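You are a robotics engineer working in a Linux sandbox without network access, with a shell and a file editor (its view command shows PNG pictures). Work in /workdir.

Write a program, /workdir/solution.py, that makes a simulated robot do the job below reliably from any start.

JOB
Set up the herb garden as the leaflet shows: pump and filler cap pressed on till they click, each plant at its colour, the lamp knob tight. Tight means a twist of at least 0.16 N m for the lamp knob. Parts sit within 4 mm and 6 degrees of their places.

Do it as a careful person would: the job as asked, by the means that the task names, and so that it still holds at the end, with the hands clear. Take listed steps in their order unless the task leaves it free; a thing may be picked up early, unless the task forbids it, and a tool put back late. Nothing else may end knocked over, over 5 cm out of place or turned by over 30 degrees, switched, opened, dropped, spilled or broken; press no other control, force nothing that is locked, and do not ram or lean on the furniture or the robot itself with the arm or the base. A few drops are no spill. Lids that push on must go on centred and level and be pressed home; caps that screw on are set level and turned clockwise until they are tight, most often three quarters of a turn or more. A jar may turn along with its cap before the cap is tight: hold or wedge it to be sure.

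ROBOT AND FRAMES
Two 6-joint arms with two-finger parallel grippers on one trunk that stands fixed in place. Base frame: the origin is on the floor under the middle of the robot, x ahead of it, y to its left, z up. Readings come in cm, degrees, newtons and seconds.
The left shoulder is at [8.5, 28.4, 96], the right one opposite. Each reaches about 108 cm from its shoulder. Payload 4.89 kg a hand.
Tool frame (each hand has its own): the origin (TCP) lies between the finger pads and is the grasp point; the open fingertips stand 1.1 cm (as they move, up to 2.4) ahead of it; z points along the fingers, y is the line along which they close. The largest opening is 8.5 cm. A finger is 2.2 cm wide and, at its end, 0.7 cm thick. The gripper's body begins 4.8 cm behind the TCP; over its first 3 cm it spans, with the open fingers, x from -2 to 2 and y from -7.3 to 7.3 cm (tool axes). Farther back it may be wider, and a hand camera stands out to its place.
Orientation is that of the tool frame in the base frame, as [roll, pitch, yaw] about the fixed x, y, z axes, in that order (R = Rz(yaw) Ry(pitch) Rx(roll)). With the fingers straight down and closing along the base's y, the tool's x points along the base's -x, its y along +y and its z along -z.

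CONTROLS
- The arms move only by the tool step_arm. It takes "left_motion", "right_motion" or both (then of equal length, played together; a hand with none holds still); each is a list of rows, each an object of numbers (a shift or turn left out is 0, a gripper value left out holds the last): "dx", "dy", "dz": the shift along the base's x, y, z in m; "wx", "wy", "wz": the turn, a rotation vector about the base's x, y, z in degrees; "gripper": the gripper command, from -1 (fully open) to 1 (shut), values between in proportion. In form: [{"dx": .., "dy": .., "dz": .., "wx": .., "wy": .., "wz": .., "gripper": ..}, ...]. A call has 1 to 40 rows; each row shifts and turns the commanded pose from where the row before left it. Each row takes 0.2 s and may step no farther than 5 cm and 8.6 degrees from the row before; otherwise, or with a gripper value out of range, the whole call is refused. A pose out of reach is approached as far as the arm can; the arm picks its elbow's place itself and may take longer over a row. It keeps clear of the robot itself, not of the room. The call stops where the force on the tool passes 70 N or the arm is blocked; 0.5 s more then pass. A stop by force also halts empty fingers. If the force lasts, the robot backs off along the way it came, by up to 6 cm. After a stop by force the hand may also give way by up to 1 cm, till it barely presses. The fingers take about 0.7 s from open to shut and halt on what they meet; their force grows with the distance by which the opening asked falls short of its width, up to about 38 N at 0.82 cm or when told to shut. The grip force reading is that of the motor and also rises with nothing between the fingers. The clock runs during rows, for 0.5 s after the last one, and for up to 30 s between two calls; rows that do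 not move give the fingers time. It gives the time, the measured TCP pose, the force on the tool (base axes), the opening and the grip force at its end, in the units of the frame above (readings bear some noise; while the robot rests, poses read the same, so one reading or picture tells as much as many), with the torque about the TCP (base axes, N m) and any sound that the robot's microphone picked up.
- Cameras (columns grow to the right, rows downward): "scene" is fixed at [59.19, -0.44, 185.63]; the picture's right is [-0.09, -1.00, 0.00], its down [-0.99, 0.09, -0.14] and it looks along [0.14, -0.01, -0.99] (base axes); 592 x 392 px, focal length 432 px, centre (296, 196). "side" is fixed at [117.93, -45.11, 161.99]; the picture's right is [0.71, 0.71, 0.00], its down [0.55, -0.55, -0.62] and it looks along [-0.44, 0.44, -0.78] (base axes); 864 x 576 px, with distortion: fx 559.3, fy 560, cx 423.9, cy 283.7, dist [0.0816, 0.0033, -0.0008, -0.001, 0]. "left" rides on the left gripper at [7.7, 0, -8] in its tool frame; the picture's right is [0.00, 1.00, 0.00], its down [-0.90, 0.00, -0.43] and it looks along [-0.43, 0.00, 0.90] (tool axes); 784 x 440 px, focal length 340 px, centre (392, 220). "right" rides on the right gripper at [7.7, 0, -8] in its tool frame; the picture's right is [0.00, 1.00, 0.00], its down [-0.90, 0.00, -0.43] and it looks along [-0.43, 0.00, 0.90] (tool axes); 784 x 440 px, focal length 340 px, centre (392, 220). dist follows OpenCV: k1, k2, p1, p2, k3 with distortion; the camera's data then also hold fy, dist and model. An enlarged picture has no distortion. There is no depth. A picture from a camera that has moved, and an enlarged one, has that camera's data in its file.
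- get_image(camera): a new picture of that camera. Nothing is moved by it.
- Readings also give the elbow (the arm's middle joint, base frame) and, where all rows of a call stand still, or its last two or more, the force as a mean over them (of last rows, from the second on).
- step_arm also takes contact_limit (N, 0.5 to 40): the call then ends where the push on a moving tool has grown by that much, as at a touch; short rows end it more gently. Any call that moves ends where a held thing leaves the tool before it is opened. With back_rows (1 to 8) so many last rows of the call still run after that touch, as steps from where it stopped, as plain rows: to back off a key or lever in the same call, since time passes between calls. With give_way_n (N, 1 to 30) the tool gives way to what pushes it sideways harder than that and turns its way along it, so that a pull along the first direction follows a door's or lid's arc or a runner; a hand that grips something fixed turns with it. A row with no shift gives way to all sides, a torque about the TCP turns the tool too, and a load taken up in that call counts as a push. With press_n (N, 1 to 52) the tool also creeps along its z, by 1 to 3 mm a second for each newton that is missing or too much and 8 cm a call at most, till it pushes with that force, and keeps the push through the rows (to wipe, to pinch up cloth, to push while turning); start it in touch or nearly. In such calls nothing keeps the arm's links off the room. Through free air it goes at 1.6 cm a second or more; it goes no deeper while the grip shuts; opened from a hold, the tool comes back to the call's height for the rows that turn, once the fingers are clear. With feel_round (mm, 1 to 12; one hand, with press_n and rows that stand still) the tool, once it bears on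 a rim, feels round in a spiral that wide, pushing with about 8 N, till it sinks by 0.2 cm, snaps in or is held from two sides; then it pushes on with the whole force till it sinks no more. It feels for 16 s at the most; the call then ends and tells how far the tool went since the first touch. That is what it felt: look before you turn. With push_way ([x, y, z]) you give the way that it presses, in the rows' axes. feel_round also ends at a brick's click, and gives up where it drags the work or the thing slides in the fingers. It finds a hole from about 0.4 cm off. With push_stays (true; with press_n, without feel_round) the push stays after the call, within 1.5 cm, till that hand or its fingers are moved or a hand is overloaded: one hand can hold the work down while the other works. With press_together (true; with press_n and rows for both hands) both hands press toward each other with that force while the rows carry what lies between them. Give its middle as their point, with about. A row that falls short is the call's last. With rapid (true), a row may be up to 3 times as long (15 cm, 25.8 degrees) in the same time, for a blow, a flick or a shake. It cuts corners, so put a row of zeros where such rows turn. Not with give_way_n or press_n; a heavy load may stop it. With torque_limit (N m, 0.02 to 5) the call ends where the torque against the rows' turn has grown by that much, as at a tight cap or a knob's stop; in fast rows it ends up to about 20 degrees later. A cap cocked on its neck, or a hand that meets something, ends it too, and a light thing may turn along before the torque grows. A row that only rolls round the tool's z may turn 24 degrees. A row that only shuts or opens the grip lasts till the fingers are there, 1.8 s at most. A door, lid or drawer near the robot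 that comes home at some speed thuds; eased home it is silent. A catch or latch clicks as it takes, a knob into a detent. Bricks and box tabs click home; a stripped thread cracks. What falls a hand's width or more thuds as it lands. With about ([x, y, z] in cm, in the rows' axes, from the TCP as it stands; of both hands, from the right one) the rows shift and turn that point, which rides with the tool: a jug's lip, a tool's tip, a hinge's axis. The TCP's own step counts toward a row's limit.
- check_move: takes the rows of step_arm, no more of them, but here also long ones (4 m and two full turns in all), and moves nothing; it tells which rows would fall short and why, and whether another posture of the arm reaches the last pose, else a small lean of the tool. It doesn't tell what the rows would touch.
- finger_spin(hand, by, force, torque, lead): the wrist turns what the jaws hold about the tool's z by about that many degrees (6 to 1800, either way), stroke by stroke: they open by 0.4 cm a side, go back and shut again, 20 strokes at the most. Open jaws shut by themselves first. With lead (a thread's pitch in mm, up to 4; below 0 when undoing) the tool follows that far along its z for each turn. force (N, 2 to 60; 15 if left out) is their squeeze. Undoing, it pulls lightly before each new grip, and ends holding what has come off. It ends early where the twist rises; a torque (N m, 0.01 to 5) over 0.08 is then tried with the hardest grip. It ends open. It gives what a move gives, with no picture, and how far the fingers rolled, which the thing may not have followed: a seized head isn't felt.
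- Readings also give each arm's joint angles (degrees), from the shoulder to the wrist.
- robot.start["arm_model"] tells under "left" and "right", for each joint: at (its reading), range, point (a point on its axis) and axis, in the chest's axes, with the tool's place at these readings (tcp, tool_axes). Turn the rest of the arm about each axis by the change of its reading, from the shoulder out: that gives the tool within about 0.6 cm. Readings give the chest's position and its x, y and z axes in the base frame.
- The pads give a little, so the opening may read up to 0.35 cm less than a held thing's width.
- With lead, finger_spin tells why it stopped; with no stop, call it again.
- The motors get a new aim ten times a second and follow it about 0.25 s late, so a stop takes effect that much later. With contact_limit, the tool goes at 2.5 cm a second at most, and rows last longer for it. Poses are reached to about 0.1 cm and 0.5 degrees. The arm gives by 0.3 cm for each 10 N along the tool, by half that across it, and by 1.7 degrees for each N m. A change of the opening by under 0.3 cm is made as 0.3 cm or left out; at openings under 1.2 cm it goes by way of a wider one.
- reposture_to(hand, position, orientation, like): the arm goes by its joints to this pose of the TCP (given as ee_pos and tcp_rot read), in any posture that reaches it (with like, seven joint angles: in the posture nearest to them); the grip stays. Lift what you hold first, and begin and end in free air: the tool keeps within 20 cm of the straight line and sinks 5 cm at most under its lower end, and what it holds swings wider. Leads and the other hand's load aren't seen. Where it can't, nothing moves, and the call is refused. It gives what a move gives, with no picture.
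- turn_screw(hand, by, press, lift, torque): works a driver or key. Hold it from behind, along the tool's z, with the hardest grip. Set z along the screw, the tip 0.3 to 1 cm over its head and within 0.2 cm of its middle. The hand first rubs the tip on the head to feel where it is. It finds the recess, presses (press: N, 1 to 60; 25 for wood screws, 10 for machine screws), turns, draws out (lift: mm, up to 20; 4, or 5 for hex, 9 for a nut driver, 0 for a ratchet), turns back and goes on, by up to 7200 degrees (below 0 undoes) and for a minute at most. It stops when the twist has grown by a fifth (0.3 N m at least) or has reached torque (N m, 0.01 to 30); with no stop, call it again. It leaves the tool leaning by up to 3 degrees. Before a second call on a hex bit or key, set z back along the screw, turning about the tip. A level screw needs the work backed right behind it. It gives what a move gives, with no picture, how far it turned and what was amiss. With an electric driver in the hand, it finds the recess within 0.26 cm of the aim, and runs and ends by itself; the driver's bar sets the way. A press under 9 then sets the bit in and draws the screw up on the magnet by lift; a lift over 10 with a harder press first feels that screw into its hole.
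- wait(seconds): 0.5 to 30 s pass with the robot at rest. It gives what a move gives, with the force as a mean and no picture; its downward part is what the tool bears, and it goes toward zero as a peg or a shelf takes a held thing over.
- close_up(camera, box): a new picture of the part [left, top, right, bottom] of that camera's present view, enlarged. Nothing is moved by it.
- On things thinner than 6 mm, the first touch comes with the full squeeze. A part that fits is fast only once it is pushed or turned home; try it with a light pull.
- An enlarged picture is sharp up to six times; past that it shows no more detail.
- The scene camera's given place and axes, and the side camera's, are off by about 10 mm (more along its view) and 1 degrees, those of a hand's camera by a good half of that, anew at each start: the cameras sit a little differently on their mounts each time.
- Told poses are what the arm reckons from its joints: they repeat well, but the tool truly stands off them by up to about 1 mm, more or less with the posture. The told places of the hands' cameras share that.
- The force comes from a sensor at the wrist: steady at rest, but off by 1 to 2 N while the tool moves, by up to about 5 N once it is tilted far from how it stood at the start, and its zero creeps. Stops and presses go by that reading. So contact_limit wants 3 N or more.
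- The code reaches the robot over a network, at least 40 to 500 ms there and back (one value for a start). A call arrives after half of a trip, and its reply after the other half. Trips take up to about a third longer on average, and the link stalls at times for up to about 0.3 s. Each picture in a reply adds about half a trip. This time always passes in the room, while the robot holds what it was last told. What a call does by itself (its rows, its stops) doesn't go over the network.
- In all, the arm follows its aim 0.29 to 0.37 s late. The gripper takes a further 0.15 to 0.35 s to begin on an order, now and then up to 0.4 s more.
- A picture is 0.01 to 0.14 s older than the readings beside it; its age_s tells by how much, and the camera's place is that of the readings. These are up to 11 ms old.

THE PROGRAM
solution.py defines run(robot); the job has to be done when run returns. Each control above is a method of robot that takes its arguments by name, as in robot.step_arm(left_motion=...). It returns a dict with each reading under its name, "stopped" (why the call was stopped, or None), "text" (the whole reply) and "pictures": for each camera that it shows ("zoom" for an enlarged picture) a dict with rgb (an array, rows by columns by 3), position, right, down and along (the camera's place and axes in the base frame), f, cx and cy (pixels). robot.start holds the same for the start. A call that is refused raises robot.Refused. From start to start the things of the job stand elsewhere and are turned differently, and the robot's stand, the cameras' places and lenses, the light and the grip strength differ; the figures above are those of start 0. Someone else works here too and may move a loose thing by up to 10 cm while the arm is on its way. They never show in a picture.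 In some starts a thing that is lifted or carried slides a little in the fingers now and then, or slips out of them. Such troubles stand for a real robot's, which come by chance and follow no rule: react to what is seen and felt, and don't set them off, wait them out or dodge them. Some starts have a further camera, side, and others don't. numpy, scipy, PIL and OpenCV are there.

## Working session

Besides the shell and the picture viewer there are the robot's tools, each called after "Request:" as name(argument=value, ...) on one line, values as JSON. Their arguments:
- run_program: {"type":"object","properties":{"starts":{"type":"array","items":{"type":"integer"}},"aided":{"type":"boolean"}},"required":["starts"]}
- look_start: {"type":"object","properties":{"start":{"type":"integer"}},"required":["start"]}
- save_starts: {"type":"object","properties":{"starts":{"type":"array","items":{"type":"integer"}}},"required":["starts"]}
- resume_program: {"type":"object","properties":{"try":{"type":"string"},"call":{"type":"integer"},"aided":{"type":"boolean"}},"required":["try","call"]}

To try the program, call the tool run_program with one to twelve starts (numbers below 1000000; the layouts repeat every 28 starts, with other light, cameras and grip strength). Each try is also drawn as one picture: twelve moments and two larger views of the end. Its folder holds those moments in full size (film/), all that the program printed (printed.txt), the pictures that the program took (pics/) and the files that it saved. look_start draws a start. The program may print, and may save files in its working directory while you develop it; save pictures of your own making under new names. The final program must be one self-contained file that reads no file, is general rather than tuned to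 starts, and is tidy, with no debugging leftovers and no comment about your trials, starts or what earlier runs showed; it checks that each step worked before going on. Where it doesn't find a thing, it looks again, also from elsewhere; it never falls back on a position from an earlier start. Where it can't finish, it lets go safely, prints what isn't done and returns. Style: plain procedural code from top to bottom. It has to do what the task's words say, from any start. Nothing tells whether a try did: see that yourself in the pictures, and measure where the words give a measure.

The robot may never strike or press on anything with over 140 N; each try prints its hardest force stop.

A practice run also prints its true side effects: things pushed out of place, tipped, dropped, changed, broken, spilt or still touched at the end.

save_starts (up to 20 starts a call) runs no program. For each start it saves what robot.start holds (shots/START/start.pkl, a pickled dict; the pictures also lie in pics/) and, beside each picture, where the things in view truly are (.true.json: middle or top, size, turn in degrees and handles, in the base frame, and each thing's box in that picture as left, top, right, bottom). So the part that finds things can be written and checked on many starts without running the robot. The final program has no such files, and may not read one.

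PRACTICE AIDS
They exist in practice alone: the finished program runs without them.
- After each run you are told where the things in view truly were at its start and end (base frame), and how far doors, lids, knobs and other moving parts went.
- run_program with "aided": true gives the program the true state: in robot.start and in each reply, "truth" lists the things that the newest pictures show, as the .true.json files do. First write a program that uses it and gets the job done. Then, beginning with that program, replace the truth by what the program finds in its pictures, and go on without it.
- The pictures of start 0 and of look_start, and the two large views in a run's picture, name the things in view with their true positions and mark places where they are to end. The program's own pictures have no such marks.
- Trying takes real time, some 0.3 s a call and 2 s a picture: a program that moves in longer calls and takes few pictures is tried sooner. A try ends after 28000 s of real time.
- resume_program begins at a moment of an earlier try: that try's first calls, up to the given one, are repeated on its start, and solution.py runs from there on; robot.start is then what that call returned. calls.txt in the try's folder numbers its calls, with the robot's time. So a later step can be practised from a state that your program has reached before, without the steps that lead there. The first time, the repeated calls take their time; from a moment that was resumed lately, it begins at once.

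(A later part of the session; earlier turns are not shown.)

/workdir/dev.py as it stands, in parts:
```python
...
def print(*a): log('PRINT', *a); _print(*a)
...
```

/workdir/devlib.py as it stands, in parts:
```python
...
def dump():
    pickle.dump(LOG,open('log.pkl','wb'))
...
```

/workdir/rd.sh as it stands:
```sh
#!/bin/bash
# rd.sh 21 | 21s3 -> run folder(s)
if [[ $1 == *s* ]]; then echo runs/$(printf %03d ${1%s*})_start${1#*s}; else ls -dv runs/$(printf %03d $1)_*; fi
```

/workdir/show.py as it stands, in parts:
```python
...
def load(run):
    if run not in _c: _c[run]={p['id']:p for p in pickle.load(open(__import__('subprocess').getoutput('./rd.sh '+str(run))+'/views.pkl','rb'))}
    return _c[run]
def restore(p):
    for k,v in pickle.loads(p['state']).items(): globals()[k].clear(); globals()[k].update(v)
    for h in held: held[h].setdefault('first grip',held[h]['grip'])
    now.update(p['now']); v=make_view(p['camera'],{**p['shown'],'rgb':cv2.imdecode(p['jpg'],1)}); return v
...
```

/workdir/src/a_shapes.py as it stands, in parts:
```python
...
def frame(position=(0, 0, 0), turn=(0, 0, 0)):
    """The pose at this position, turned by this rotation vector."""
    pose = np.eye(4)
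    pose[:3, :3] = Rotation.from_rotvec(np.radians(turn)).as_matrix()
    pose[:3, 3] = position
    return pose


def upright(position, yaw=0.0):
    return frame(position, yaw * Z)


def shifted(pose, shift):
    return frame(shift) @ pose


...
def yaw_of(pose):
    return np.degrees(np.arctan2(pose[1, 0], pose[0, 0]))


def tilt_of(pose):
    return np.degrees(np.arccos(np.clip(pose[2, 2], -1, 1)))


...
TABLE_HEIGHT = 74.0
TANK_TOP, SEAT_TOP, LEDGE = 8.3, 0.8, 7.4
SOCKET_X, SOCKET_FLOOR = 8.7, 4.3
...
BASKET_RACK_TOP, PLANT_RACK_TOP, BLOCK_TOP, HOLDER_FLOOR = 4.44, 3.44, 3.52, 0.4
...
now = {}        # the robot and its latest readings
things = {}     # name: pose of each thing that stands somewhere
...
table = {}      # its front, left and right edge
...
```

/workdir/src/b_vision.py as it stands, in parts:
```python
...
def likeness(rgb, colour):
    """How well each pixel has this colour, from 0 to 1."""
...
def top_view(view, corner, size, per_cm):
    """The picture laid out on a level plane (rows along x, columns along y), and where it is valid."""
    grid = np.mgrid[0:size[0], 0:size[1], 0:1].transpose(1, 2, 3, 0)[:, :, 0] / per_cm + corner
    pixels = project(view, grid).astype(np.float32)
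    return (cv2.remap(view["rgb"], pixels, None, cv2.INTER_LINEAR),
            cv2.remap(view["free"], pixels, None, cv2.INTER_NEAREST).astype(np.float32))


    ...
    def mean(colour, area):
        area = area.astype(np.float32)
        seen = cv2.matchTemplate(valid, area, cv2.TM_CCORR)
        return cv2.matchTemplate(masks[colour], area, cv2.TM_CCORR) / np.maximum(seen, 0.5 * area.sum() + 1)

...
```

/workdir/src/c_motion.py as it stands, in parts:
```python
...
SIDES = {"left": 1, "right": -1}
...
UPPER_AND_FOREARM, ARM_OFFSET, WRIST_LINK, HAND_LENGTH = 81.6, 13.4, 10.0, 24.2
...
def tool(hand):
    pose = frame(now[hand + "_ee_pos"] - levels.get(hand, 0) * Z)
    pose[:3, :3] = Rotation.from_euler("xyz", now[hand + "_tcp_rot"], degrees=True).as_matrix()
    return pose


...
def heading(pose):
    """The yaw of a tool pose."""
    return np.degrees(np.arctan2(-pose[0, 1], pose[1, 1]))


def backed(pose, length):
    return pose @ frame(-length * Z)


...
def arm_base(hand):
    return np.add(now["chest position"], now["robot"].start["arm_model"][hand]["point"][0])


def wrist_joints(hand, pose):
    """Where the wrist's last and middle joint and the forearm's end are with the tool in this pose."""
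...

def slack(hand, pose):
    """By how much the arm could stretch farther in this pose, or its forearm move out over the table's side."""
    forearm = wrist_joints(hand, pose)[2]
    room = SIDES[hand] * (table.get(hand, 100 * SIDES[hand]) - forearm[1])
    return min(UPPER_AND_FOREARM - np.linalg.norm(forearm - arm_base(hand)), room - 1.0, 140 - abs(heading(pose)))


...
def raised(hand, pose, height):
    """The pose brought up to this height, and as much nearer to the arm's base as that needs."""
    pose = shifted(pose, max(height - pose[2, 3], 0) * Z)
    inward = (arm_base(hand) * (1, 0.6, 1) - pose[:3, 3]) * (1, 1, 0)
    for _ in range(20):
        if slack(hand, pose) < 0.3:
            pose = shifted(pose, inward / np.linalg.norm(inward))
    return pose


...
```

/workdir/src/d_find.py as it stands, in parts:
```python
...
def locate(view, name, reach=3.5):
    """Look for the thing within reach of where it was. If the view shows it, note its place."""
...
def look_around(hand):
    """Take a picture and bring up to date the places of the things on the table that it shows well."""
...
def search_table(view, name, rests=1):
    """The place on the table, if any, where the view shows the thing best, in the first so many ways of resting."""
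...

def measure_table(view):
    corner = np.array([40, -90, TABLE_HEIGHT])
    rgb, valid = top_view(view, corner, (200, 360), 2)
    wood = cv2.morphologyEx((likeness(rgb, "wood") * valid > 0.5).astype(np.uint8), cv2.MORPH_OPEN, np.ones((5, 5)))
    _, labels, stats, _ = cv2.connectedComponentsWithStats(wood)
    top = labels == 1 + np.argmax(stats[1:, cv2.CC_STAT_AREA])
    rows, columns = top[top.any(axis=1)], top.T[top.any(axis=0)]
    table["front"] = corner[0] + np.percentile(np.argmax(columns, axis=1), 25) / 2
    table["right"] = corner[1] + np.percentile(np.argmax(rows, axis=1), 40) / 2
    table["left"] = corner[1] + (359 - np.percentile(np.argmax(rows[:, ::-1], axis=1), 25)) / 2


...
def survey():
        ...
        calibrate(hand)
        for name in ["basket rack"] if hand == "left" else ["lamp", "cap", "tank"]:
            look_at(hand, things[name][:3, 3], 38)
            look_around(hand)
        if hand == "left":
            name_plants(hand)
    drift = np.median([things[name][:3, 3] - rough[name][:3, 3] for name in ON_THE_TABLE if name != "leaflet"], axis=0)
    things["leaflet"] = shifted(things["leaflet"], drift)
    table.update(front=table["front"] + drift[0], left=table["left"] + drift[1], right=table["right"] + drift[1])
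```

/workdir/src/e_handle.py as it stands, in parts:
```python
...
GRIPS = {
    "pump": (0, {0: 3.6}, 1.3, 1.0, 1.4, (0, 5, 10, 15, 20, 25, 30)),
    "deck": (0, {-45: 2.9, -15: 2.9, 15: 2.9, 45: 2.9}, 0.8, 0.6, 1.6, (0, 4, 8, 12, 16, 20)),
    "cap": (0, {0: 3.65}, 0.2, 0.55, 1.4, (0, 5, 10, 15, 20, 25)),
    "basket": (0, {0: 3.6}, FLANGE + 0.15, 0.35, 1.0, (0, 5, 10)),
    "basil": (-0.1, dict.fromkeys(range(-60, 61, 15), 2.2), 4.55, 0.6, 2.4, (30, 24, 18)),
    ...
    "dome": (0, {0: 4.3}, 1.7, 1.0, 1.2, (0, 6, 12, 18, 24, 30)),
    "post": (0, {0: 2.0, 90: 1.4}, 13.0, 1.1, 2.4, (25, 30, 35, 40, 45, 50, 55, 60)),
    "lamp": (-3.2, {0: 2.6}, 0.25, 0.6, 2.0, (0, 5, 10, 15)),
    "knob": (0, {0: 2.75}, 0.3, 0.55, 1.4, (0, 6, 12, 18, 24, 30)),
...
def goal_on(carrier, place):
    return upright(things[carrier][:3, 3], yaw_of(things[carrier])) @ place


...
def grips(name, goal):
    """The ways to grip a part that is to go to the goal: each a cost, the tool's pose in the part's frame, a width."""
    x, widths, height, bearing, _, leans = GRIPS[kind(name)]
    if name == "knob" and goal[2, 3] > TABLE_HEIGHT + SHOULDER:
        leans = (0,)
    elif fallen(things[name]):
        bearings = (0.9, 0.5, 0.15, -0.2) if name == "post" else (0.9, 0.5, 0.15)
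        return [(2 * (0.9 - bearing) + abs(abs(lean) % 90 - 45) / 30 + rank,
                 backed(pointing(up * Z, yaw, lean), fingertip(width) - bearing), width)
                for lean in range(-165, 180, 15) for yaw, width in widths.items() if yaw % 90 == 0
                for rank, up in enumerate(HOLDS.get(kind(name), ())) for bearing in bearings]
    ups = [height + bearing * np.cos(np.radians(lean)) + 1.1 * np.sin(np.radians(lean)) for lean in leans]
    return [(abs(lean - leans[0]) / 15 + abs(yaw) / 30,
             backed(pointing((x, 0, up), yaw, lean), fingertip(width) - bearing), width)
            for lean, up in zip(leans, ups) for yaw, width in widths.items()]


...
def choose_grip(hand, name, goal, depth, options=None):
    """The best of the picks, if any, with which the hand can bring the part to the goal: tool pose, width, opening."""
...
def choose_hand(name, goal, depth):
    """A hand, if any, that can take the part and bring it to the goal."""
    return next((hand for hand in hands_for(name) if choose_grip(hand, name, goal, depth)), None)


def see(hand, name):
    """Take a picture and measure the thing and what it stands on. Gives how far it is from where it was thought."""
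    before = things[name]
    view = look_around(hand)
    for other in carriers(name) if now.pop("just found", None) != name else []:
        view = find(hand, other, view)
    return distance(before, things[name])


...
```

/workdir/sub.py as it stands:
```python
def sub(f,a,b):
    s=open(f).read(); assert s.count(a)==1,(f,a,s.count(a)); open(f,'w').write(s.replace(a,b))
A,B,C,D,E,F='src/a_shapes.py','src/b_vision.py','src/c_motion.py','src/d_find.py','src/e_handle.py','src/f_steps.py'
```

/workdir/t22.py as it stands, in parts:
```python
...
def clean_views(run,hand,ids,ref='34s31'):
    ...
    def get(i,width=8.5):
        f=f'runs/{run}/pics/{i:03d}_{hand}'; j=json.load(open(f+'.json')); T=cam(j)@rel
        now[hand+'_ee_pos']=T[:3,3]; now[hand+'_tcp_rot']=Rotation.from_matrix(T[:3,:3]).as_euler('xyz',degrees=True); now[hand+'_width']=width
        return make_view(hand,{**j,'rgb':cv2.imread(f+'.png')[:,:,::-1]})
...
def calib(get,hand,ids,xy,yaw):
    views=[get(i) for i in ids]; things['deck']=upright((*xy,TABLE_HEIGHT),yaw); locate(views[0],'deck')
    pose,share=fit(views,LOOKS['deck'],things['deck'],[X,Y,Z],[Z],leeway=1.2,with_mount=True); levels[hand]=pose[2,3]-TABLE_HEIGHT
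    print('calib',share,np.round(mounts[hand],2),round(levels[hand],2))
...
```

View /workdir/v/a.png

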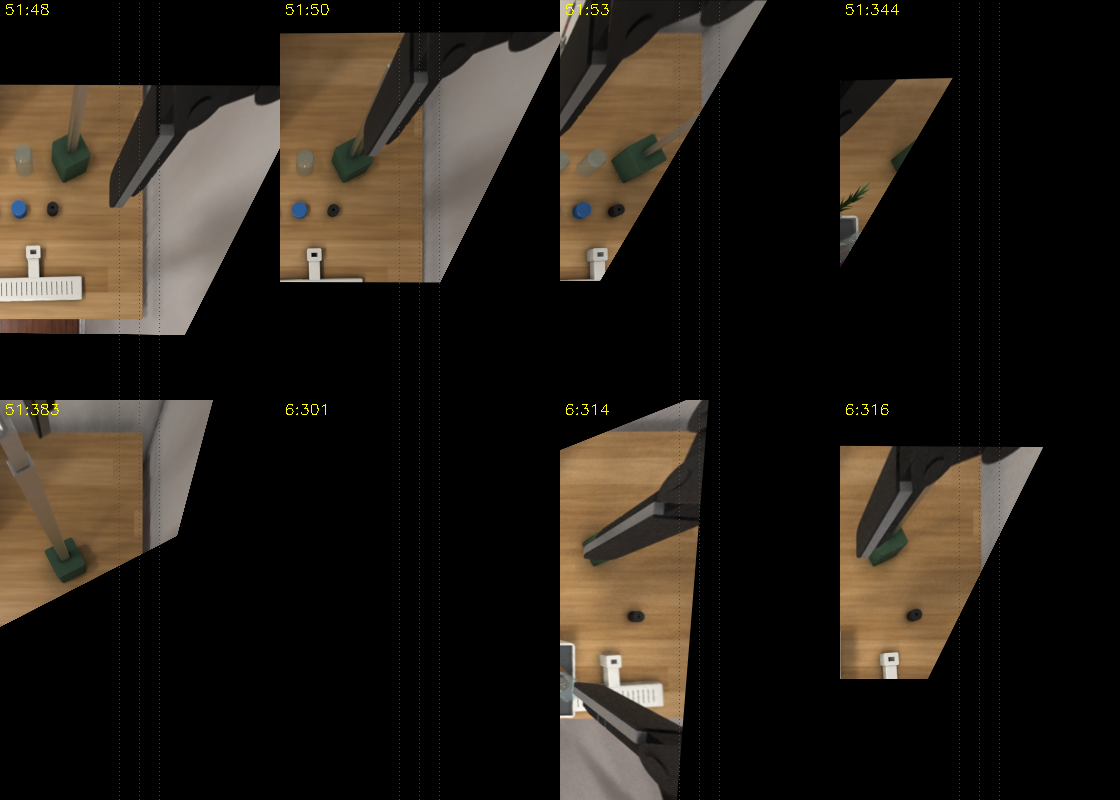

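```bash
cd /workdir && cat > t28.py <<'E'
exec(open('t22.py').read().rsplit("if __name__",1)[0])
import types,re
S=pickle.load(open('shots/0/start.pkl','rb'))
def side(view,hand):
    rgb,valid=top_view(view,np.array([table['front'],table[hand]-8,TABLE_HEIGHT]),(200,64),4)
    wood=likeness(rgb,'wood')[valid.all(axis=1)]
    return table[hand]-8+np.argmax(wood.mean(axis=0)>.5)/4 if len(wood)>20 else None,len(wood)
for d in sorted(glob.glob('runs/03[34]*')):
    run=d[6:8]+'s'+d.split('start')[1]; R=load(run); k=[i for i,p in R.items() if p['camera']=='right'][6:8]
    e=[side(restore(R[i]),'right') for i in k]; t0=table['right']
    rooms=[]
    for i,p in R.items():
        if p['camera']=='right':
            restore(p); now.update({'chest position':S['chest position'],'robot':types.SimpleNamespace(start=S)}); rooms.append((round(wrist_joints('right',tool('right'))[2][1]-e[0][0],1),i))
    print(run,e,'scene',t0,'drifted %.1f'%table['right'],'block',np.round(things['block'][:2,3],1),round((yaw_of(things['block'])+45)%90-45),'least room',[(float(a),b) for a,b in sorted(rooms)[:2]])
    _c.pop(run)
E
python3 t28.py 2>&1 | sed 's/np.float64//g'
```

```text
33s11 [((-55.75), 110), ((-55.75), 101)] scene -54.0 drifted -54.8 block [ 98.2 -34.8] -19 least room [(10.2, 310), (11.7, 346)]
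33s12 [((-55.75), 114), ((-55.75), 87)] scene -57.5 drifted -55.8 block [ 92.7 -34.7] 23 least room [(3.8, 305), (7.6, 300)]
33s13 [((-55.75), 109), ((-55.5), 97)] scene -57.0 drifted -56.2 block [100.9 -37.7] -27 least room [(4.9, 339), (9.9, 303)]
33s28 [((-55.75), 106), ((-55.5), 53)] scene -52.5 drifted -54.2 block [ 92.5 -36.4] -38 least room [(8.4, 309), (9.2, 345)]
33s30 [((-55.7), 119), ((-55.7), 117)] scene -51.2 drifted -49.7 block [104.3 -24.8] -1 least room [(13.1, 290), (13.5, 38)]
33s33 [((-55.75), 112), ((-55.75), 82)] scene -57.5 drifted -55.7 block [ 99.5 -36.3] -16 least room [(8.4, 337), (9.2, 301)]
34s29 [((-55.75), 107), ((-55.75), 97)] scene -55.0 drifted -56.0 block [104.  -28.3] 25 least room [(6.8, 336), (8.5, 300)]
34s30 [((-55.7), 119), ((-55.7), 119)] scene -51.2 drifted -49.6 block [104.3 -24.8] -2 least room [(8.8, 339), (13.0, 276)]
34s31 [((-55.75), 108), ((-55.75), 89)] scene -56.5 drifted -55.4 block [105.3 -23. ] -19 least room [(8.8, 38), (9.7, 323)]
34s32 [((-55.75), 108), ((-55.75), 82)] scene -58.0 drifted -56.1 block [104.6 -35. ] -15 least room [(9.5, 379), (9.6, 360)]
34s34 [((-55.75), 104), ((-55.5), 78)] scene -58.5 drifted -56.7 block [102.4 -30. ] 26 least room [(5.7, 332), (7.0, 301)]
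34s35 [((-55.75), 108), ((-55.5), 91)] scene -56.0 drifted -55.8 block [104.5 -29.5] -18 least room [(10.5, 382), (11.7, 38)]
34s36 [((-55.75), 119), ((-55.75), 102)] scene -57.5 drifted -56.3 block [100.8 -36.4] 8 least room [(5.2, 306), (5.6, 301)]
34s37 [((-55.5), 53), ((-55.75), 104)] scene -55.0 drifted -55.8 block [106.5 -27.3] -36 least room [(5.4, 335), (14.6, 90)]
34s38 [((-55.75), 117), ((-55.5), 89)] scene -55.5 drifted -55.0 block [ 93.  -38.1] -15 least room [(6.1, 298), (8.5, 334)]
34s39 [((-55.75), 92), ((-55.75), 81)] scene -56.5 drifted -55.9 block [ 98.2 -34.7] -19 least room [(10.2, 301), (11.6, 336)]
34s40 [((-55.75), 114), ((-55.75), 108)] scene -54.5 drifted -55.4 block [ 92.8 -34.7] 22 least room [(3.9, 314), (7.4, 309)]
34s41 [((-56.0), 97), ((-55.75), 99)] scene -58.0 drifted -56.7 block [100.9 -37.9] -27 least room [(5.4, 336), (10.0, 300)]
```

```bash
cd /workdir && cat > t29.py <<'E'
exec(open('t22.py').read().rsplit("if __name__",1)[0])
import types,re
S=pickle.load(open('shots/0/start.pkl','rb'))
def side(view,hand):
    rgb,valid=top_view(view,np.array([table['front'],table[hand]-8,TABLE_HEIGHT]),(200,64),4)
    wood=likeness(rgb,'wood')[valid.all(axis=1)][:,::-1]
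    return table[hand]+8-np.argmax(wood.mean(axis=0)>.5)/4 if len(wood)>20 else None,len(wood)
for d in sorted(glob.glob('runs/034*')):
    run=d[6:8]+'s'+d.split('start')[1]; R=load(run); k=[i for i,p in R.items() if p['camera']=='left'][6:9]
    e=[side(restore(R[i]),'left') for i in k]; t0=table['left']
    rooms=[]
    for i,p in R.items():
        if p['camera']=='left':
            restore(p); now.update({'chest position':S['chest position'],'robot':types.SimpleNamespace(start=S)}); rooms.append((round(wrist_joints('left',tool('left'))[2][1],1),i))
    print(run,e,'scene',t0,'drifted %.1f'%table['left'],'most y',[(float(a),b) for a,b in sorted(rooms)[-3:]])
    _c.pop(run)
E
python3 t29.py 2>&1 | sed 's/np.float64//g'; python3 - <<'E'
from PIL import Image
a=Image.open('/workdir/runs/040_start51/pics/006_scene.png'); b=Image.open('/workdir/runs/040_start51/pics/000_side.png'); c=Image.open('/workdir/runs/040_start51/pics/024_left.png')
W=Image.new('RGB',(1460,1020)); W.paste(a,(0,0)); W.paste(b,(594,0)); W.paste(c,(0,578)); W.save('/workdir/v/a.png')
E
```

```text
34s29 [((64.0), 113), (None, 0), ((64.0), 58)] scene 66.0 drifted 65.0 most y [(51.5, 19), (54.7, 173), (55.8, 159)]
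34s30 [((64.0), 112), (None, 0), ((64.0), 81)] scene 64.0 drifted 65.6 most y [(55.4, 160), (56.0, 175), (63.5, 203)]
34s31 [((64.25), 90), ((64.25), 63), ((64.25), 89)] scene 61.0 drifted 62.1 most y [(50.5, 21), (51.7, 174), (54.5, 245)]
34s32 [((64.0), 83), (None, 0), ((64.0), 82)] scene 62.0 drifted 63.9 most y [(49.1, 175), (52.3, 245), (62.2, 202)]
34s34 [((64.0), 92), ((64.0), 80), ((64.0), 85)] scene 63.0 drifted 64.8 most y [(51.6, 156), (52.5, 170), (55.8, 240)]
34s35 [((64.0), 89), (None, 0), ((64.0), 76)] scene 63.5 drifted 63.7 most y [(52.4, 207), (53.5, 220), (62.0, 247)]
34s36 [((64.0), 86), ((64.0), 45), ((64.0), 85)] scene 63.0 drifted 64.2 most y [(53.4, 158), (53.4, 245), (53.5, 172)]
34s37 [((64.0), 92), (None, 0), ((64.0), 73)] scene 66.0 drifted 65.2 most y [(53.0, 159), (53.6, 243), (55.2, 173)]
34s38 [((64.0), 96), (None, 0), ((64.25), 68)] scene 62.5 drifted 63.0 most y [(52.3, 172), (52.4, 159), (59.8, 199)]
34s39 [((64.0), 95), (None, 0), ((64.25), 79)] scene 63.0 drifted 63.6 most y [(51.6, 245), (52.1, 160), (62.0, 202)]
34s40 [((64.0), 107), (None, 20), ((64.0), 81)] scene 64.0 drifted 63.1 most y [(53.9, 244), (55.6, 159), (56.6, 173)]
34s41 [((64.0), 105), (None, 0), ((64.0), 87)] scene 63.0 drifted 64.3 most y [(51.3, 244), (51.9, 160), (61.2, 201)]
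```

View /workdir/v/a.png

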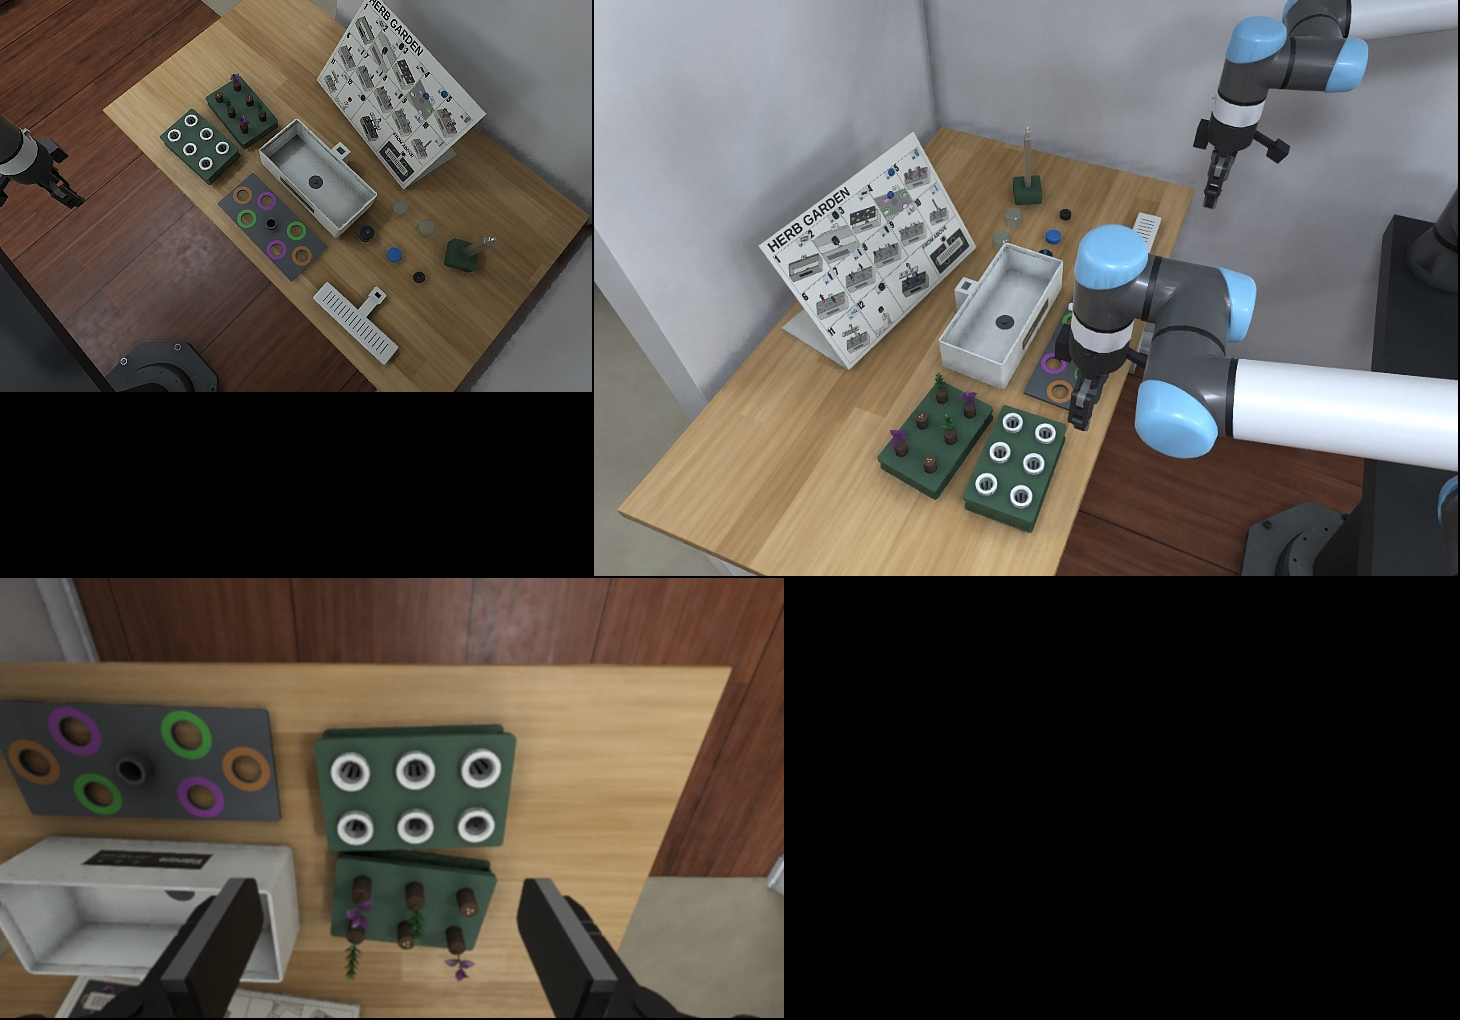

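```bash
cd /workdir && grep -n 'table\[\|table\.' src/*.py | cut -c1-150; cat > p.py <<'E'
from sub import *
sub(C,'''def slack(hand, pose):
    """By how much the arm could stretch farther in this pose, or its forearm move out over the table's side."""
    forearm = wrist_joints(hand, pose)[2]
    room = SIDES[hand] * (table.get(hand, 100 * SIDES[hand]) - forearm[1])
    return min(UPPER_AND_FOREARM - np.linalg.norm(forearm - arm_base(hand)), room - 1.0, 140 - abs(heading(pose)))
''','''def wall_room(forearm):
    """How much farther the forearm's end may move toward the wall that runs along the table's right side."""
    return forearm[1] - table.get("right", -np.inf) - 3.0


def slack(hand, pose):
    """How far the arm is in this pose from the nearest of its limits: its stretch, the wall, the wrist's turn."""
    forearm = wrist_joints(hand, pose)[2]
    stretch = np.linalg.norm(forearm - arm_base(hand))
    return min(UPPER_AND_FOREARM - stretch, wall_room(forearm), 140 - abs(heading(pose)))
''')
sub(C,'''    """The pose brought up to this height, and as much nearer to the arm's base as that needs."""
    pose = shifted(pose, max(height - pose[2, 3], 0) * Z)
''','''    """The pose brought up to this height, and as much off the wall and nearer to the arm's base as that needs."""
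    pose = shifted(pose, max(height - pose[2, 3], 0) * Z + max(0.4 - wall_room(wrist_joints(hand, pose)[2]), 0) * Y)
''')
sub(D,'''def measure_table(view):
''','''def measure_table(view):
    """Find the table's front and its right side roughly. The side is taken a little too near, for the wall's sake."""
''')
sub(D,'''    table["right"] = corner[1] + np.percentile(np.argmax(rows, axis=1), 40) / 2
    table["left"] = corner[1] + (359 - np.percentile(np.argmax(rows[:, ::-1], axis=1), 25)) / 2
''','''    table["right"] = corner[1] + np.percentile(np.argmax(rows, axis=1), 40) / 2 + 3


def measure_side(view):
    """Measure the table's right side closely, if this view of a hand's camera shows it."""
    corner = np.array([table["front"], table["right"] - 12, TABLE_HEIGHT])
    rgb, valid = top_view(view, corner, (200, 64), 4)
    wood = likeness(rgb, "wood")[valid.all(axis=1)] > 0.5
    if len(wood) > 20 and wood[:, 0].mean() < 0.5 < wood[:, -1].mean():
        table["right"] = corner[1] + np.argmax(wood.mean(axis=0) > 0.5) / 4
''')
sub(D,'''            look_around(hand)
        if hand == "left":''','''            measure_side(look_around(hand))
        if hand == "left":''')
sub(D,'''    table.update(front=table["front"] + drift[0], left=table["left"] + drift[1], right=table["right"] + drift[1])
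''','''    table["front"] += drift[0]
''')
E
python3 p.py; python3 lint.py
cat > t30.py <<'E'
exec(open('t22.py').read().rsplit("if __name__",1)[0])
for d in sorted(glob.glob('runs/03[234]*')):
    run=d[6:8]+'s'+d.split('start')[1]; R=load(run); k=[i for i,p in R.items() if p['camera']=='left'][6:7]+[i for i,p in R.items() if p['camera']=='right'][6:9]
    restore(R[k[0]]); t=table['right']+3; out=[t]
    for i in k:
        v=restore(R[i]); table['right']=t; measure_side(v); t=table['right']; out.append(t)
    print(run,np.round(out,1)); _c.pop(run)
E
python3 t30.py
cat > t31.py <<'E'
exec(open('t22.py').read().rsplit("if __name__",1)[0])
import types
S=pickle.load(open('shots/0/start.pkl','rb')); R=load('34s36'); restore(R[301]); now.update({'chest position':S['chest position'],'robot':types.SimpleNamespace(start=S)})
table['right']=-55.75; goal=goal_on('tank',frame((SOCKET_X,0,SOCKET_FLOOR))); print(np.round(things['leaflet'][:3,3]),np.round(things['knob'][:3,3]))
for y in (-25,-32,-36,-39,-42,-46):
    row=''
    for x in (88,93,98,103,108):
        for yaw in range(-45,45,10):
            things['block']=upright((x,y,TABLE_HEIGHT),yaw); ok=0
            for t in (0,90):
                things['post']=things['block']@upright(HOLDER_FLOOR*Z,t); ok+=bool(choose_hand('post',goal,TANK_TOP-SOCKET_FLOOR))
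            row+='.12'[ok]
        row+='  '
    print(y,row)
E
python3 t31.py
```

```text
src/c_motion.py:100:    room = SIDES[hand] * (table.get(hand, 100 * SIDES[hand]) - forearm[1])
src/c_motion.py:188:    """Take the hand out of the other one's way and out of the scene camera's view of the table."""
src/d_find.py:31:    """Note that the thing stands at this pose, so deep in the carrier or, with none, on the table."""
src/d_find.py:135:    found = [(score, pose) for score, pose in found if pose[0, 3] > table["front"] - 3]
src/d_find.py:141:    """Find the thing in this view, or else from farther off and from other sides, or else all over the table."""
src/d_find.py:164:    """The highest thing on whose top a part may lie at this point, or None for the table."""
src/d_find.py:222:    table["front"] = corner[0] + np.percentile(np.argmax(columns, axis=1), 25) / 2
src/d_find.py:223:    table["right"] = corner[1] + np.percentile(np.argmax(rows, axis=1), 40) / 2
src/d_find.py:224:    table["left"] = corner[1] + (359 - np.percentile(np.argmax(rows[:, ::-1], axis=1), 25)) / 2
src/d_find.py:297:    table.update(front=table["front"] + drift[0], left=table["left"] + drift[1], right=table["right"] + drift[1])
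src/e_handle.py:260:            if room.min() > 0.8 and line[-1][0] > table["front"] + 8 and min(slack(hand, pose) for pose in poses) > 1:
src/e_handle.py:278:    spots = [upright((x, y, TABLE_HEIGHT)) for x, y in np.random.uniform((table["front"] + 6, -40), (95, 40), (250, 2))]
src/f_steps.py:51:    spots = [upright((x, y, TABLE_HEIGHT), yaw) for x in np.arange(table["front"] + 8, start[0, 3] + 1, 1.0)
unused top ['run']
disc unused set() undefined {'x', 'y'} shadows set()
slab unused set() undefined {'x', 'y', 'corner'} shadows set()
32s1 [-50.5 -50.5 -55.8 -56.  -56. ]
32s3 [-53.  -53.  -56.  -55.8 -55.8]
32s4 [-51.5 -51.5 -55.8 -55.8 -55.8]
32s9 [-53.  -53.  -55.5 -55.5 -55.5]
33s11 [-51.  -51.  -55.8 -55.8 -55.8]
33s12 [-54.5 -54.5 -55.8 -55.8 -55.8]
33s13 [-54.  -54.  -55.8 -55.5 -55.5]
33s28 [-49.5 -49.5 -55.8 -55.8 -55.8]
33s30 [-48.2 -48.2 -55.7 -55.7 -55.7]
33s33 [-54.5 -54.5 -55.8 -55.8 -55.8]
34s29 [-52.  -52.  -55.8 -55.8 -55.8]
34s30 [-48.2 -48.2 -55.7 -55.7 -55.7]
34s31 [-53.5 -53.5 -55.8 -55.5 -55.5]
34s32 [-55.  -55.  -55.8 -55.8 -55.8]
34s34 [-55.5 -55.5 -55.8 -55.5 -55.5]
34s35 [-53.  -53.  -55.8 -55.5 -55.5]
34s36 [-54.5 -54.5 -55.8 -55.8 -55.8]
34s37 [-52.  -52.  -55.5 -55.8 -55.8]
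34s38 [-52.5 -52.5 -55.8 -55.5 -55.5]
34s39 [-53.5 -53.5 -55.8 -55.8 -55.8]
34s40 [-51.5 -51.5 -55.8 -56.  -56. ]
34s41 [-55. -55. -56. -56. -56.]
[109.  15.  74.] [ 87. -31.  74.]
-25 222222222  222222222  222222222  222222222  ..2222222  
-32 222222222  222222222  222222222  222222222  .2222222.  
-36 222222222  222222222  222222222  2222222.2  2222222..  
-39 222222222  222222222  222222222  222222.22  222222...  
-42 222222222  222222222  22222.222  22222..22  2222.....  
-46 222222222  222.22222  222...222  222....22  222......  
```

```bash
cd /workdir && cat > t32.py <<'E'
exec(open('t22.py').read().rsplit("if __name__",1)[0])
import types,io,contextlib
S=pickle.load(open('shots/0/start.pkl','rb')); B={}
for d in sorted(glob.glob('runs/03[234]*')):
    run=d[6:8]+'s'+d.split('start')[1]; R=load(run); restore(R[[i for i,p in R.items() if p['camera']=='right'][9]]); B[int(d.split('start')[1])%28]=things['block']; _c.pop(run)
for d in sorted(glob.glob('runs/03[56]*')):
    ids=sorted(int(f[-13:-10]) for f in glob.glob(d+'/pics/*_right.png'))[1:]; get=clean_views(d[5:],'right',ids); table.update(front=59,right=-55.75)
    v=get(ids[0]); p=search_table(v,'deck')
    with contextlib.redirect_stdout(io.StringIO()): calib(get,'right',ids[:6],p[:2,3],yaw_of(p))
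    things.clear(); found=[search_table(get(i),'block') for i in ids[6:8]]; found=[p for p in found if p is not None and p[1,3]<-15]
    if found: things['block']=found[0]; locate(get(ids[7]),'block'); B[int(d.split('start')[1])]=things['block']
pickle.dump(B,open('blocks.pkl','wb'))
E
python3 t32.py; cat > t33.py <<'E'
exec(open('t22.py').read().rsplit("if __name__",1)[0])
import types
S=pickle.load(open('shots/0/start.pkl','rb')); R=load('34s36'); restore(R[301]); now.update({'chest position':S['chest position'],'robot':types.SimpleNamespace(start=S)})
table['right']=-55.5; goal=goal_on('tank',frame((SOCKET_X,0,SOCKET_FLOOR))); del things['knob']
for k,b in sorted(pickle.load(open('blocks.pkl','rb')).items()):
    things['block']=b; out=[]
    for t in (0,90):
        things['post']=b@upright(HOLDER_FLOOR*Z,t); c=choose_grip('right','post',goal,TANK_TOP-SOCKET_FLOOR)
        out.append('none' if not c else 'yaw %4d lean %2d slack %.1f wall %.1f'%(heading(c[0]),round(180-tilt_of(c[0])),slack('right',c[0]),wall_room(wrist_joints('right',backed(c[0],8))[2])))
    print(k,np.round(b[:2,3],1),round((yaw_of(b)+45)%90-45),out)
E
python3 t33.py
```

```text
0 [ 92.6 -36.4] -38 ['yaw  -37 lean 25 slack 9.4 wall 11.2', 'yaw  -37 lean 25 slack 9.4 wall 11.2']
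1 [104.  -28.5] 26 ['yaw   25 lean 25 slack 2.2 wall 5.1', 'yaw   25 lean 25 slack 2.2 wall 5.1']
2 [104.4 -24.8] -2 ['yaw   -1 lean 30 slack 3.3 wall 14.4', 'yaw   -1 lean 30 slack 3.3 wall 14.4']
3 [105.3 -23. ] -19 ['yaw  -18 lean 35 slack 1.9 wall 21.3', 'yaw  -18 lean 35 slack 1.9 wall 21.3']
4 [104.6 -35. ] -15 ['yaw  -15 lean 25 slack 2.1 wall 8.2', 'yaw  -15 lean 25 slack 2.1 wall 8.2']
5 [ 99.6 -36.4] -16 ['yaw  -15 lean 25 slack 6.2 wall 7.1', 'yaw  -15 lean 25 slack 6.2 wall 7.1']
6 [102.4 -30. ] 26 ['yaw   26 lean 25 slack 3.9 wall 3.7', 'yaw   26 lean 25 slack 3.9 wall 3.7']
7 [104.5 -29.7] -18 ['yaw  -17 lean 30 slack 2.9 wall 14.1', 'yaw  -17 lean 30 slack 2.9 wall 14.1']
8 [100.8 -36.4] 8 ['yaw    8 lean 25 slack 2.3 wall 1.9', 'yaw    8 lean 25 slack 2.3 wall 1.9']
9 [106.3 -27.4] -37 ['yaw  -36 lean 50 slack 1.7 wall 25.7', 'yaw  -36 lean 50 slack 1.7 wall 25.7']
10 [ 93. -38.] -15 ['yaw  -14 lean 25 slack 4.7 wall 5.5', 'yaw  -14 lean 25 slack 4.7 wall 5.5']
11 [ 98.2 -34.7] -19 ['yaw  -18 lean 25 slack 8.1 wall 9.2', 'yaw  -18 lean 25 slack 8.1 wall 9.2']
12 [ 92.8 -34.8] 22 ['yaw   22 lean 25 slack 1.6 wall 0.5', 'yaw  -67 lean 25 slack 6.7 wall 16.6']
13 [100.8 -38. ] -27 ['yaw  -27 lean 25 slack 5.2 wall 8.0', 'yaw  -27 lean 25 slack 5.2 wall 8.0']
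14 [105.6 -30.3] -38 ['yaw  -38 lean 40 slack 1.5 wall 21.0', 'yaw  -38 lean 40 slack 1.5 wall 21.0']
15 [ 95.3 -39.7] -28 ['yaw  -27 lean 25 slack 5.2 wall 6.6', 'yaw  -27 lean 25 slack 5.2 wall 6.6']
16 [ 94.3 -37.4] -9 ['yaw   -9 lean 25 slack 4.4 wall 4.9', 'yaw   -9 lean 25 slack 4.4 wall 4.9']
17 [104.  -29.1] 3 ['yaw    2 lean 25 slack 2.7 wall 9.4', 'yaw    2 lean 25 slack 2.7 wall 9.4']
18 [105.  -33.5] -26 ['yaw  -25 lean 30 slack 2.2 wall 12.7', 'yaw  -25 lean 30 slack 2.2 wall 12.7']
19 [102.7 -25.1] 8 ['yaw    8 lean 25 slack 3.4 wall 11.8', 'yaw    8 lean 25 slack 3.4 wall 11.8']
20 [102.7 -32.7] 38 ['yaw  -52 lean 40 slack 1.8 wall 22.2', 'yaw  -52 lean 40 slack 1.8 wall 22.2']
21 [104.  -26.4] 23 ['yaw   22 lean 25 slack 2.1 wall 7.6', 'yaw   22 lean 25 slack 2.1 wall 7.6']
22 [105.6 -25. ] 7 ['yaw    7 lean 30 slack 2.4 wall 11.9', 'yaw    7 lean 30 slack 2.4 wall 11.9']
23 [ 98.6 -37.4] 27 ['yaw  -62 lean 25 slack 2.4 wall 13.9', 'yaw  -62 lean 25 slack 2.4 wall 13.9']
24 [108.5 -32.7] 2 ['yaw    1 lean 35 slack 2.1 wall 6.3', 'yaw    1 lean 35 slack 2.1 wall 6.3']
25 [105.2 -28.2] -16 ['yaw  -16 lean 30 slack 2.1 wall 15.0', 'yaw  -16 lean 30 slack 2.1 wall 15.0']
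26 [ 86.  -40.3] -3 ['yaw   -2 lean 25 slack 1.0 wall 1.2', 'yaw  -92 lean 25 slack 9.3 wall 12.7']
27 [ 97.7 -37.5] 31 ['yaw  -59 lean 25 slack 3.8 wall 13.4', 'yaw  -59 lean 25 slack 3.8 wall 13.4']
```

```bash
cd /workdir && ls runs/040_start55/pics | grep png | tail -24 | tr '\n' ' '; python3 - <<'E'
from PIL import Image
import glob
fs=sorted(glob.glob('/workdir/runs/040_start55/pics/*_right.png'))
ims=fs[-19:-10]; print([f[-13:] for f in ims])
W=Image.new('RGB',(3*523,3*294))
for i,f in enumerate(ims): W.paste(Image.open(f).resize((522,293)),((i%3)*523,(i//3)*294))
W.save('/workdir/v/a.png')
E
```

```text
329_right.png 331_right.png 338_right.png 343_right.png 345_right.png 348_right.png 351_right.png 358_right.png 364_right.png 368_right.png 370_right.png 372_right.png 376_right.png 378_right.png 384_right.png 389_right.png 392_right.png 399_right.png 406_right.png 410_right.png 414_right.png 417_right.png 420_right.png 423_right.png ['348_right.png', '351_right.png', '358_right.png', '364_right.png', '368_right.png', '370_right.png', '372_right.png', '376_right.png', '378_right.png']
```

View /workdir/v/a.png

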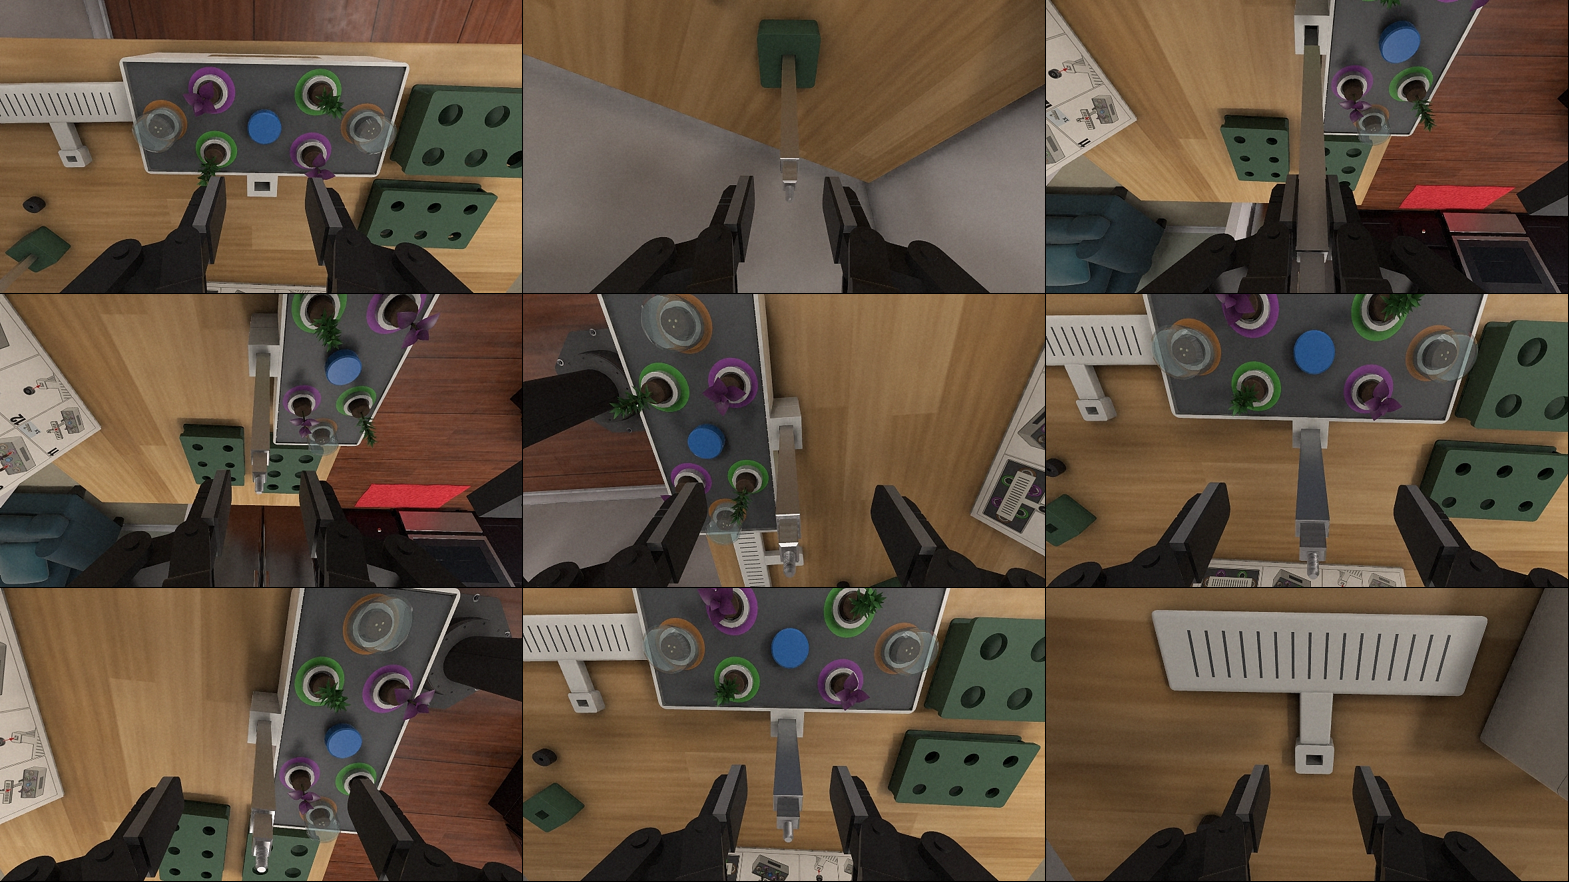

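```bash
cd /workdir && cat build.py; ls exp* 2>/dev/null; grep -n "LABEL\|label\|STATE" dev.py | head -20; grep -n "==\|STEP\|step " runs/034_start36/log.txt | head -20
```

```text
"""build.py [dev [last=N] [from=RUN:LABEL] [exp=file]]"""
import sys,glob,pickle,zlib,base64
src=''.join(open(f).read() for f in sorted(glob.glob('src/*.py')))
if len(sys.argv)>1:
    o=dict(a.split('=') for a in sys.argv[2:]); res=''
    if 'from' in o:
        run,label=o['from'].split(':'); d=__import__('subprocess').getoutput('./rd.sh '+run); s=pickle.load(open(d+'/saved.pkl','rb'))
        label=int(label) if label.isdigit() else label
        n,state=s[label]; res=base64.b64encode(zlib.compress(pickle.dumps((int(o.get('step',label)) if 'step' in o else label,n,state,s['model'])))).decode(); print('resume',d,'call',n)
    src+=f"\nRESUME={res!r}\nLAST={o.get('last')}\nSKIP=[{o.get('skip','')}]\nDROPS={ {k.replace('_',' '):float(v) for k,v in (x.split(':') for x in o.get('drop','').split(',') if x)} }\n"+open('dev.py').read()+(open(o['exp']).read() if 'exp' in o else '')
open('solution.py','w').write(src); compile(src,'s','exec')
7:STATE = ('things', 'stands_on', 'sunk', 'held', 'gains', 'mounts', 'levels', 'table')
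43:                      now={k: x for k, x in now.items() if k.startswith(('left_', 'right_'))}, state=pickle.dumps({k: globals()[k] for k in STATE}), drawn=_drawn.setdefault(_n[0], [])))
74:    _cases.append(pickle.dumps(dict(ids=[v['id'] for v in views], name=name, spot=spot, homes=homes, state={k: globals()[k] for k in STATE}, truth=_truth[-8:])))
91:def checkpoint(label):
92:    _saved[label] = (_n[0], pickle.dumps({k: globals()[k] for k in STATE}))
93:    log('=====', label, 'call', _n[0], 't', now.get('t'))
1:[0 1] ===== 0 call 0 t 0.0
88:[42 232] ===== 1 call 42 t 108.7
122:[58 266] ===== pump call 58 t 145.8
123:[58 266] ===== 2 call 58 t 145.8
149:[75 293] ===== deck call 75 t 183.3
151:[76 295] ===== 3 call 76 t 183.3
171:[85 323] ===== 4 call 85 t 210.6
197:[101 354] ===== cap call 101 t 250.0
198:[101 354] ===== 5 call 101 t 250.0
223:[116 380] ===== basket 1 call 116 t 289.2
248:[130 404] ===== basket 2 call 130 t 325.1
272:[143 427] ===== basket 3 call 143 t 359.8
296:[156 448] ===== basket 4 call 156 t 394.1
321:[170 473] ===== basket 5 call 170 t 429.3
346:[184 500] ===== basket 6 call 184 t 465.9
347:[184 500] ===== 6 call 184 t 465.9
378:[198 528] ===== basil 1 call 198 t 504.4
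410:[214 558] ===== basil 2 call 214 t 544.9
440:[229 586] ===== rosemary 1 call 229 t 582.1
469:[243 612] ===== rosemary 2 call 243 t 619.2
```

```bash
cd /workdir && cat > p.py <<'E'
from sub import *
sub(E,'''    "post": (0, {0: 2.0, 90: 1.4}, 13.0, 1.1, 2.4, (25, 30, 35, 40, 45, 50, 55, 60)),
''','''    "post": (0, {0: 2.0, 90: 1.4, -18: 2.0, 18: 2.0, 72: 1.4, 108: 1.4}, 13.0, 1.1, 2.4, range(25, 61, 5)),
''')
sub(E,'''    return [(abs(lean - leans[0]) / 15 + abs(yaw) / 30,
''','''    # A post that is taken askew turns its block a little, so that is a last resort.
    return [(abs(lean - leans[0]) / 15 + abs(yaw) / 30 + 20 * (name == "post" and yaw % 90 > 0),
''')
E
python3 p.py; python3 lint.py; python3 t31.py; python3 t33.py | md5sum; python3 t33.py | sed -n '9p;13p;24p;27p'
cat > exp_askew.py <<'E'

GRIPS["post"] = (0, {18: 2.0, 108: 1.4}, *GRIPS["post"][2:])
E
grep "=====" runs/034_start36/log.txt | tail -8; python3 build.py dev from=34s36:8 last=8 exp=exp_askew.py; sed -n 88,125p dev.py
```

```text
unused top ['run']
disc unused set() undefined {'y', 'x'} shadows set()
slab unused set() undefined {'corner', 'y', 'x'} shadows set()
[109.  15.  74.] [ 87. -31.  74.]
-25 222222222  222222222  222222222  222222222  222222222  
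-32 222222222  222222222  222222222  222222222  222222222  
-36 222222222  222222222  222222222  222222222  222222222  
-39 222222222  222222222  222222222  222222222  222222222  
-42 222222222  222222222  222222222  222222222  222222.22  
-46 222222222  222222222  222222222  222222222  22222..22  
c8a858281c02e00ead5845c713c63f2f  -
8 [100.8 -36.4] 8 ['yaw    8 lean 25 slack 2.3 wall 1.9', 'yaw    8 lean 25 slack 2.3 wall 1.9']
12 [ 92.8 -34.8] 22 ['yaw   22 lean 25 slack 1.6 wall 0.5', 'yaw  -67 lean 25 slack 6.7 wall 16.6']
23 [ 98.6 -37.4] 27 ['yaw  -62 lean 25 slack 2.4 wall 13.9', 'yaw  -62 lean 25 slack 2.4 wall 13.9']
26 [ 86.  -40.3] -3 ['yaw   -2 lean 25 slack 1.0 wall 1.2', 'yaw  -92 lean 25 slack 9.3 wall 12.7']
[299 718] ===== dome 2 call 299 t 760.2
[299 718] ===== 8 call 299 t 760.2
[318 754] ===== post call 318 t 805.9
[318 754] ===== 9 call 318 t 805.9
[336 807] ===== lamp call 336 t 854.3
[336 807] ===== 10 call 336 t 854.3
[366 1055] ===== knob call 366 t 1082.2
[367 1057] ===== end call 367 t 1086.0
resume runs/034_start36 call 299
_print = print
def print(*a): log('PRINT', *a); _print(*a)
_saved = {}; _resumed = []
def checkpoint(label):
    _saved[label] = (_n[0], pickle.dumps({k: globals()[k] for k in STATE}))
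    log('=====', label, 'call', _n[0], 't', now.get('t'))
def _step(index, step):
    def g():
        if _resumed:
            for k, v in pickle.loads(_resumed.pop()).items(): globals()[k].update(v)
        checkpoint(index)
        try: step()
        except Exception: log(traceback.format_exc()[-600:]); raise
    return g
_run = run
def run(robot):
    first = 0; _truth.extend(robot.start.get('truth') or [])
    if RESUME:
        first, _n[0], state, model = pickle.loads(zlib.decompress(base64.b64decode(RESUME)))
        for k, v in pickle.loads(state).items(): globals()[k].update(v)
        _resumed.append(state)
        robot.start.setdefault('arm_model', model); now.update(clicks=0, hand='right')
    _saved['model'] = robot.start['arm_model']
    try:
        if 'experiment' in globals():
            now.update(robot.start, robot=Counted(robot)); experiment()
        else:
            STEPS[:] = [(w, _step(i, s)) for i, (w, s) in enumerate(STEPS)]
            STEPS[:] = [s for i, s in enumerate(STEPS) if i not in SKIP and (first if isinstance(first, int) else 0) <= i < (LAST or 99)]
            _run(Counted(robot))
    except Exception:
        log(traceback.format_exc()); _print(traceback.format_exc()[-200:])
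    checkpoint('end')
    pickle.dump(_saved, open('saved.pkl', 'wb')); pickle.dump(_cases, open('cases.pkl', 'wb')); pickle.dump(_pics, open('views.pkl', 'wb'))

_sits = sits
def sits(hand, name):
    g = things[name]; r = _sits(hand, name)
```

```bash
cd /workdir && python3 build.py dev from=34s36:8 last=9 exp=exp_askew.py
```

```text
resume runs/034_start36 call 299
```

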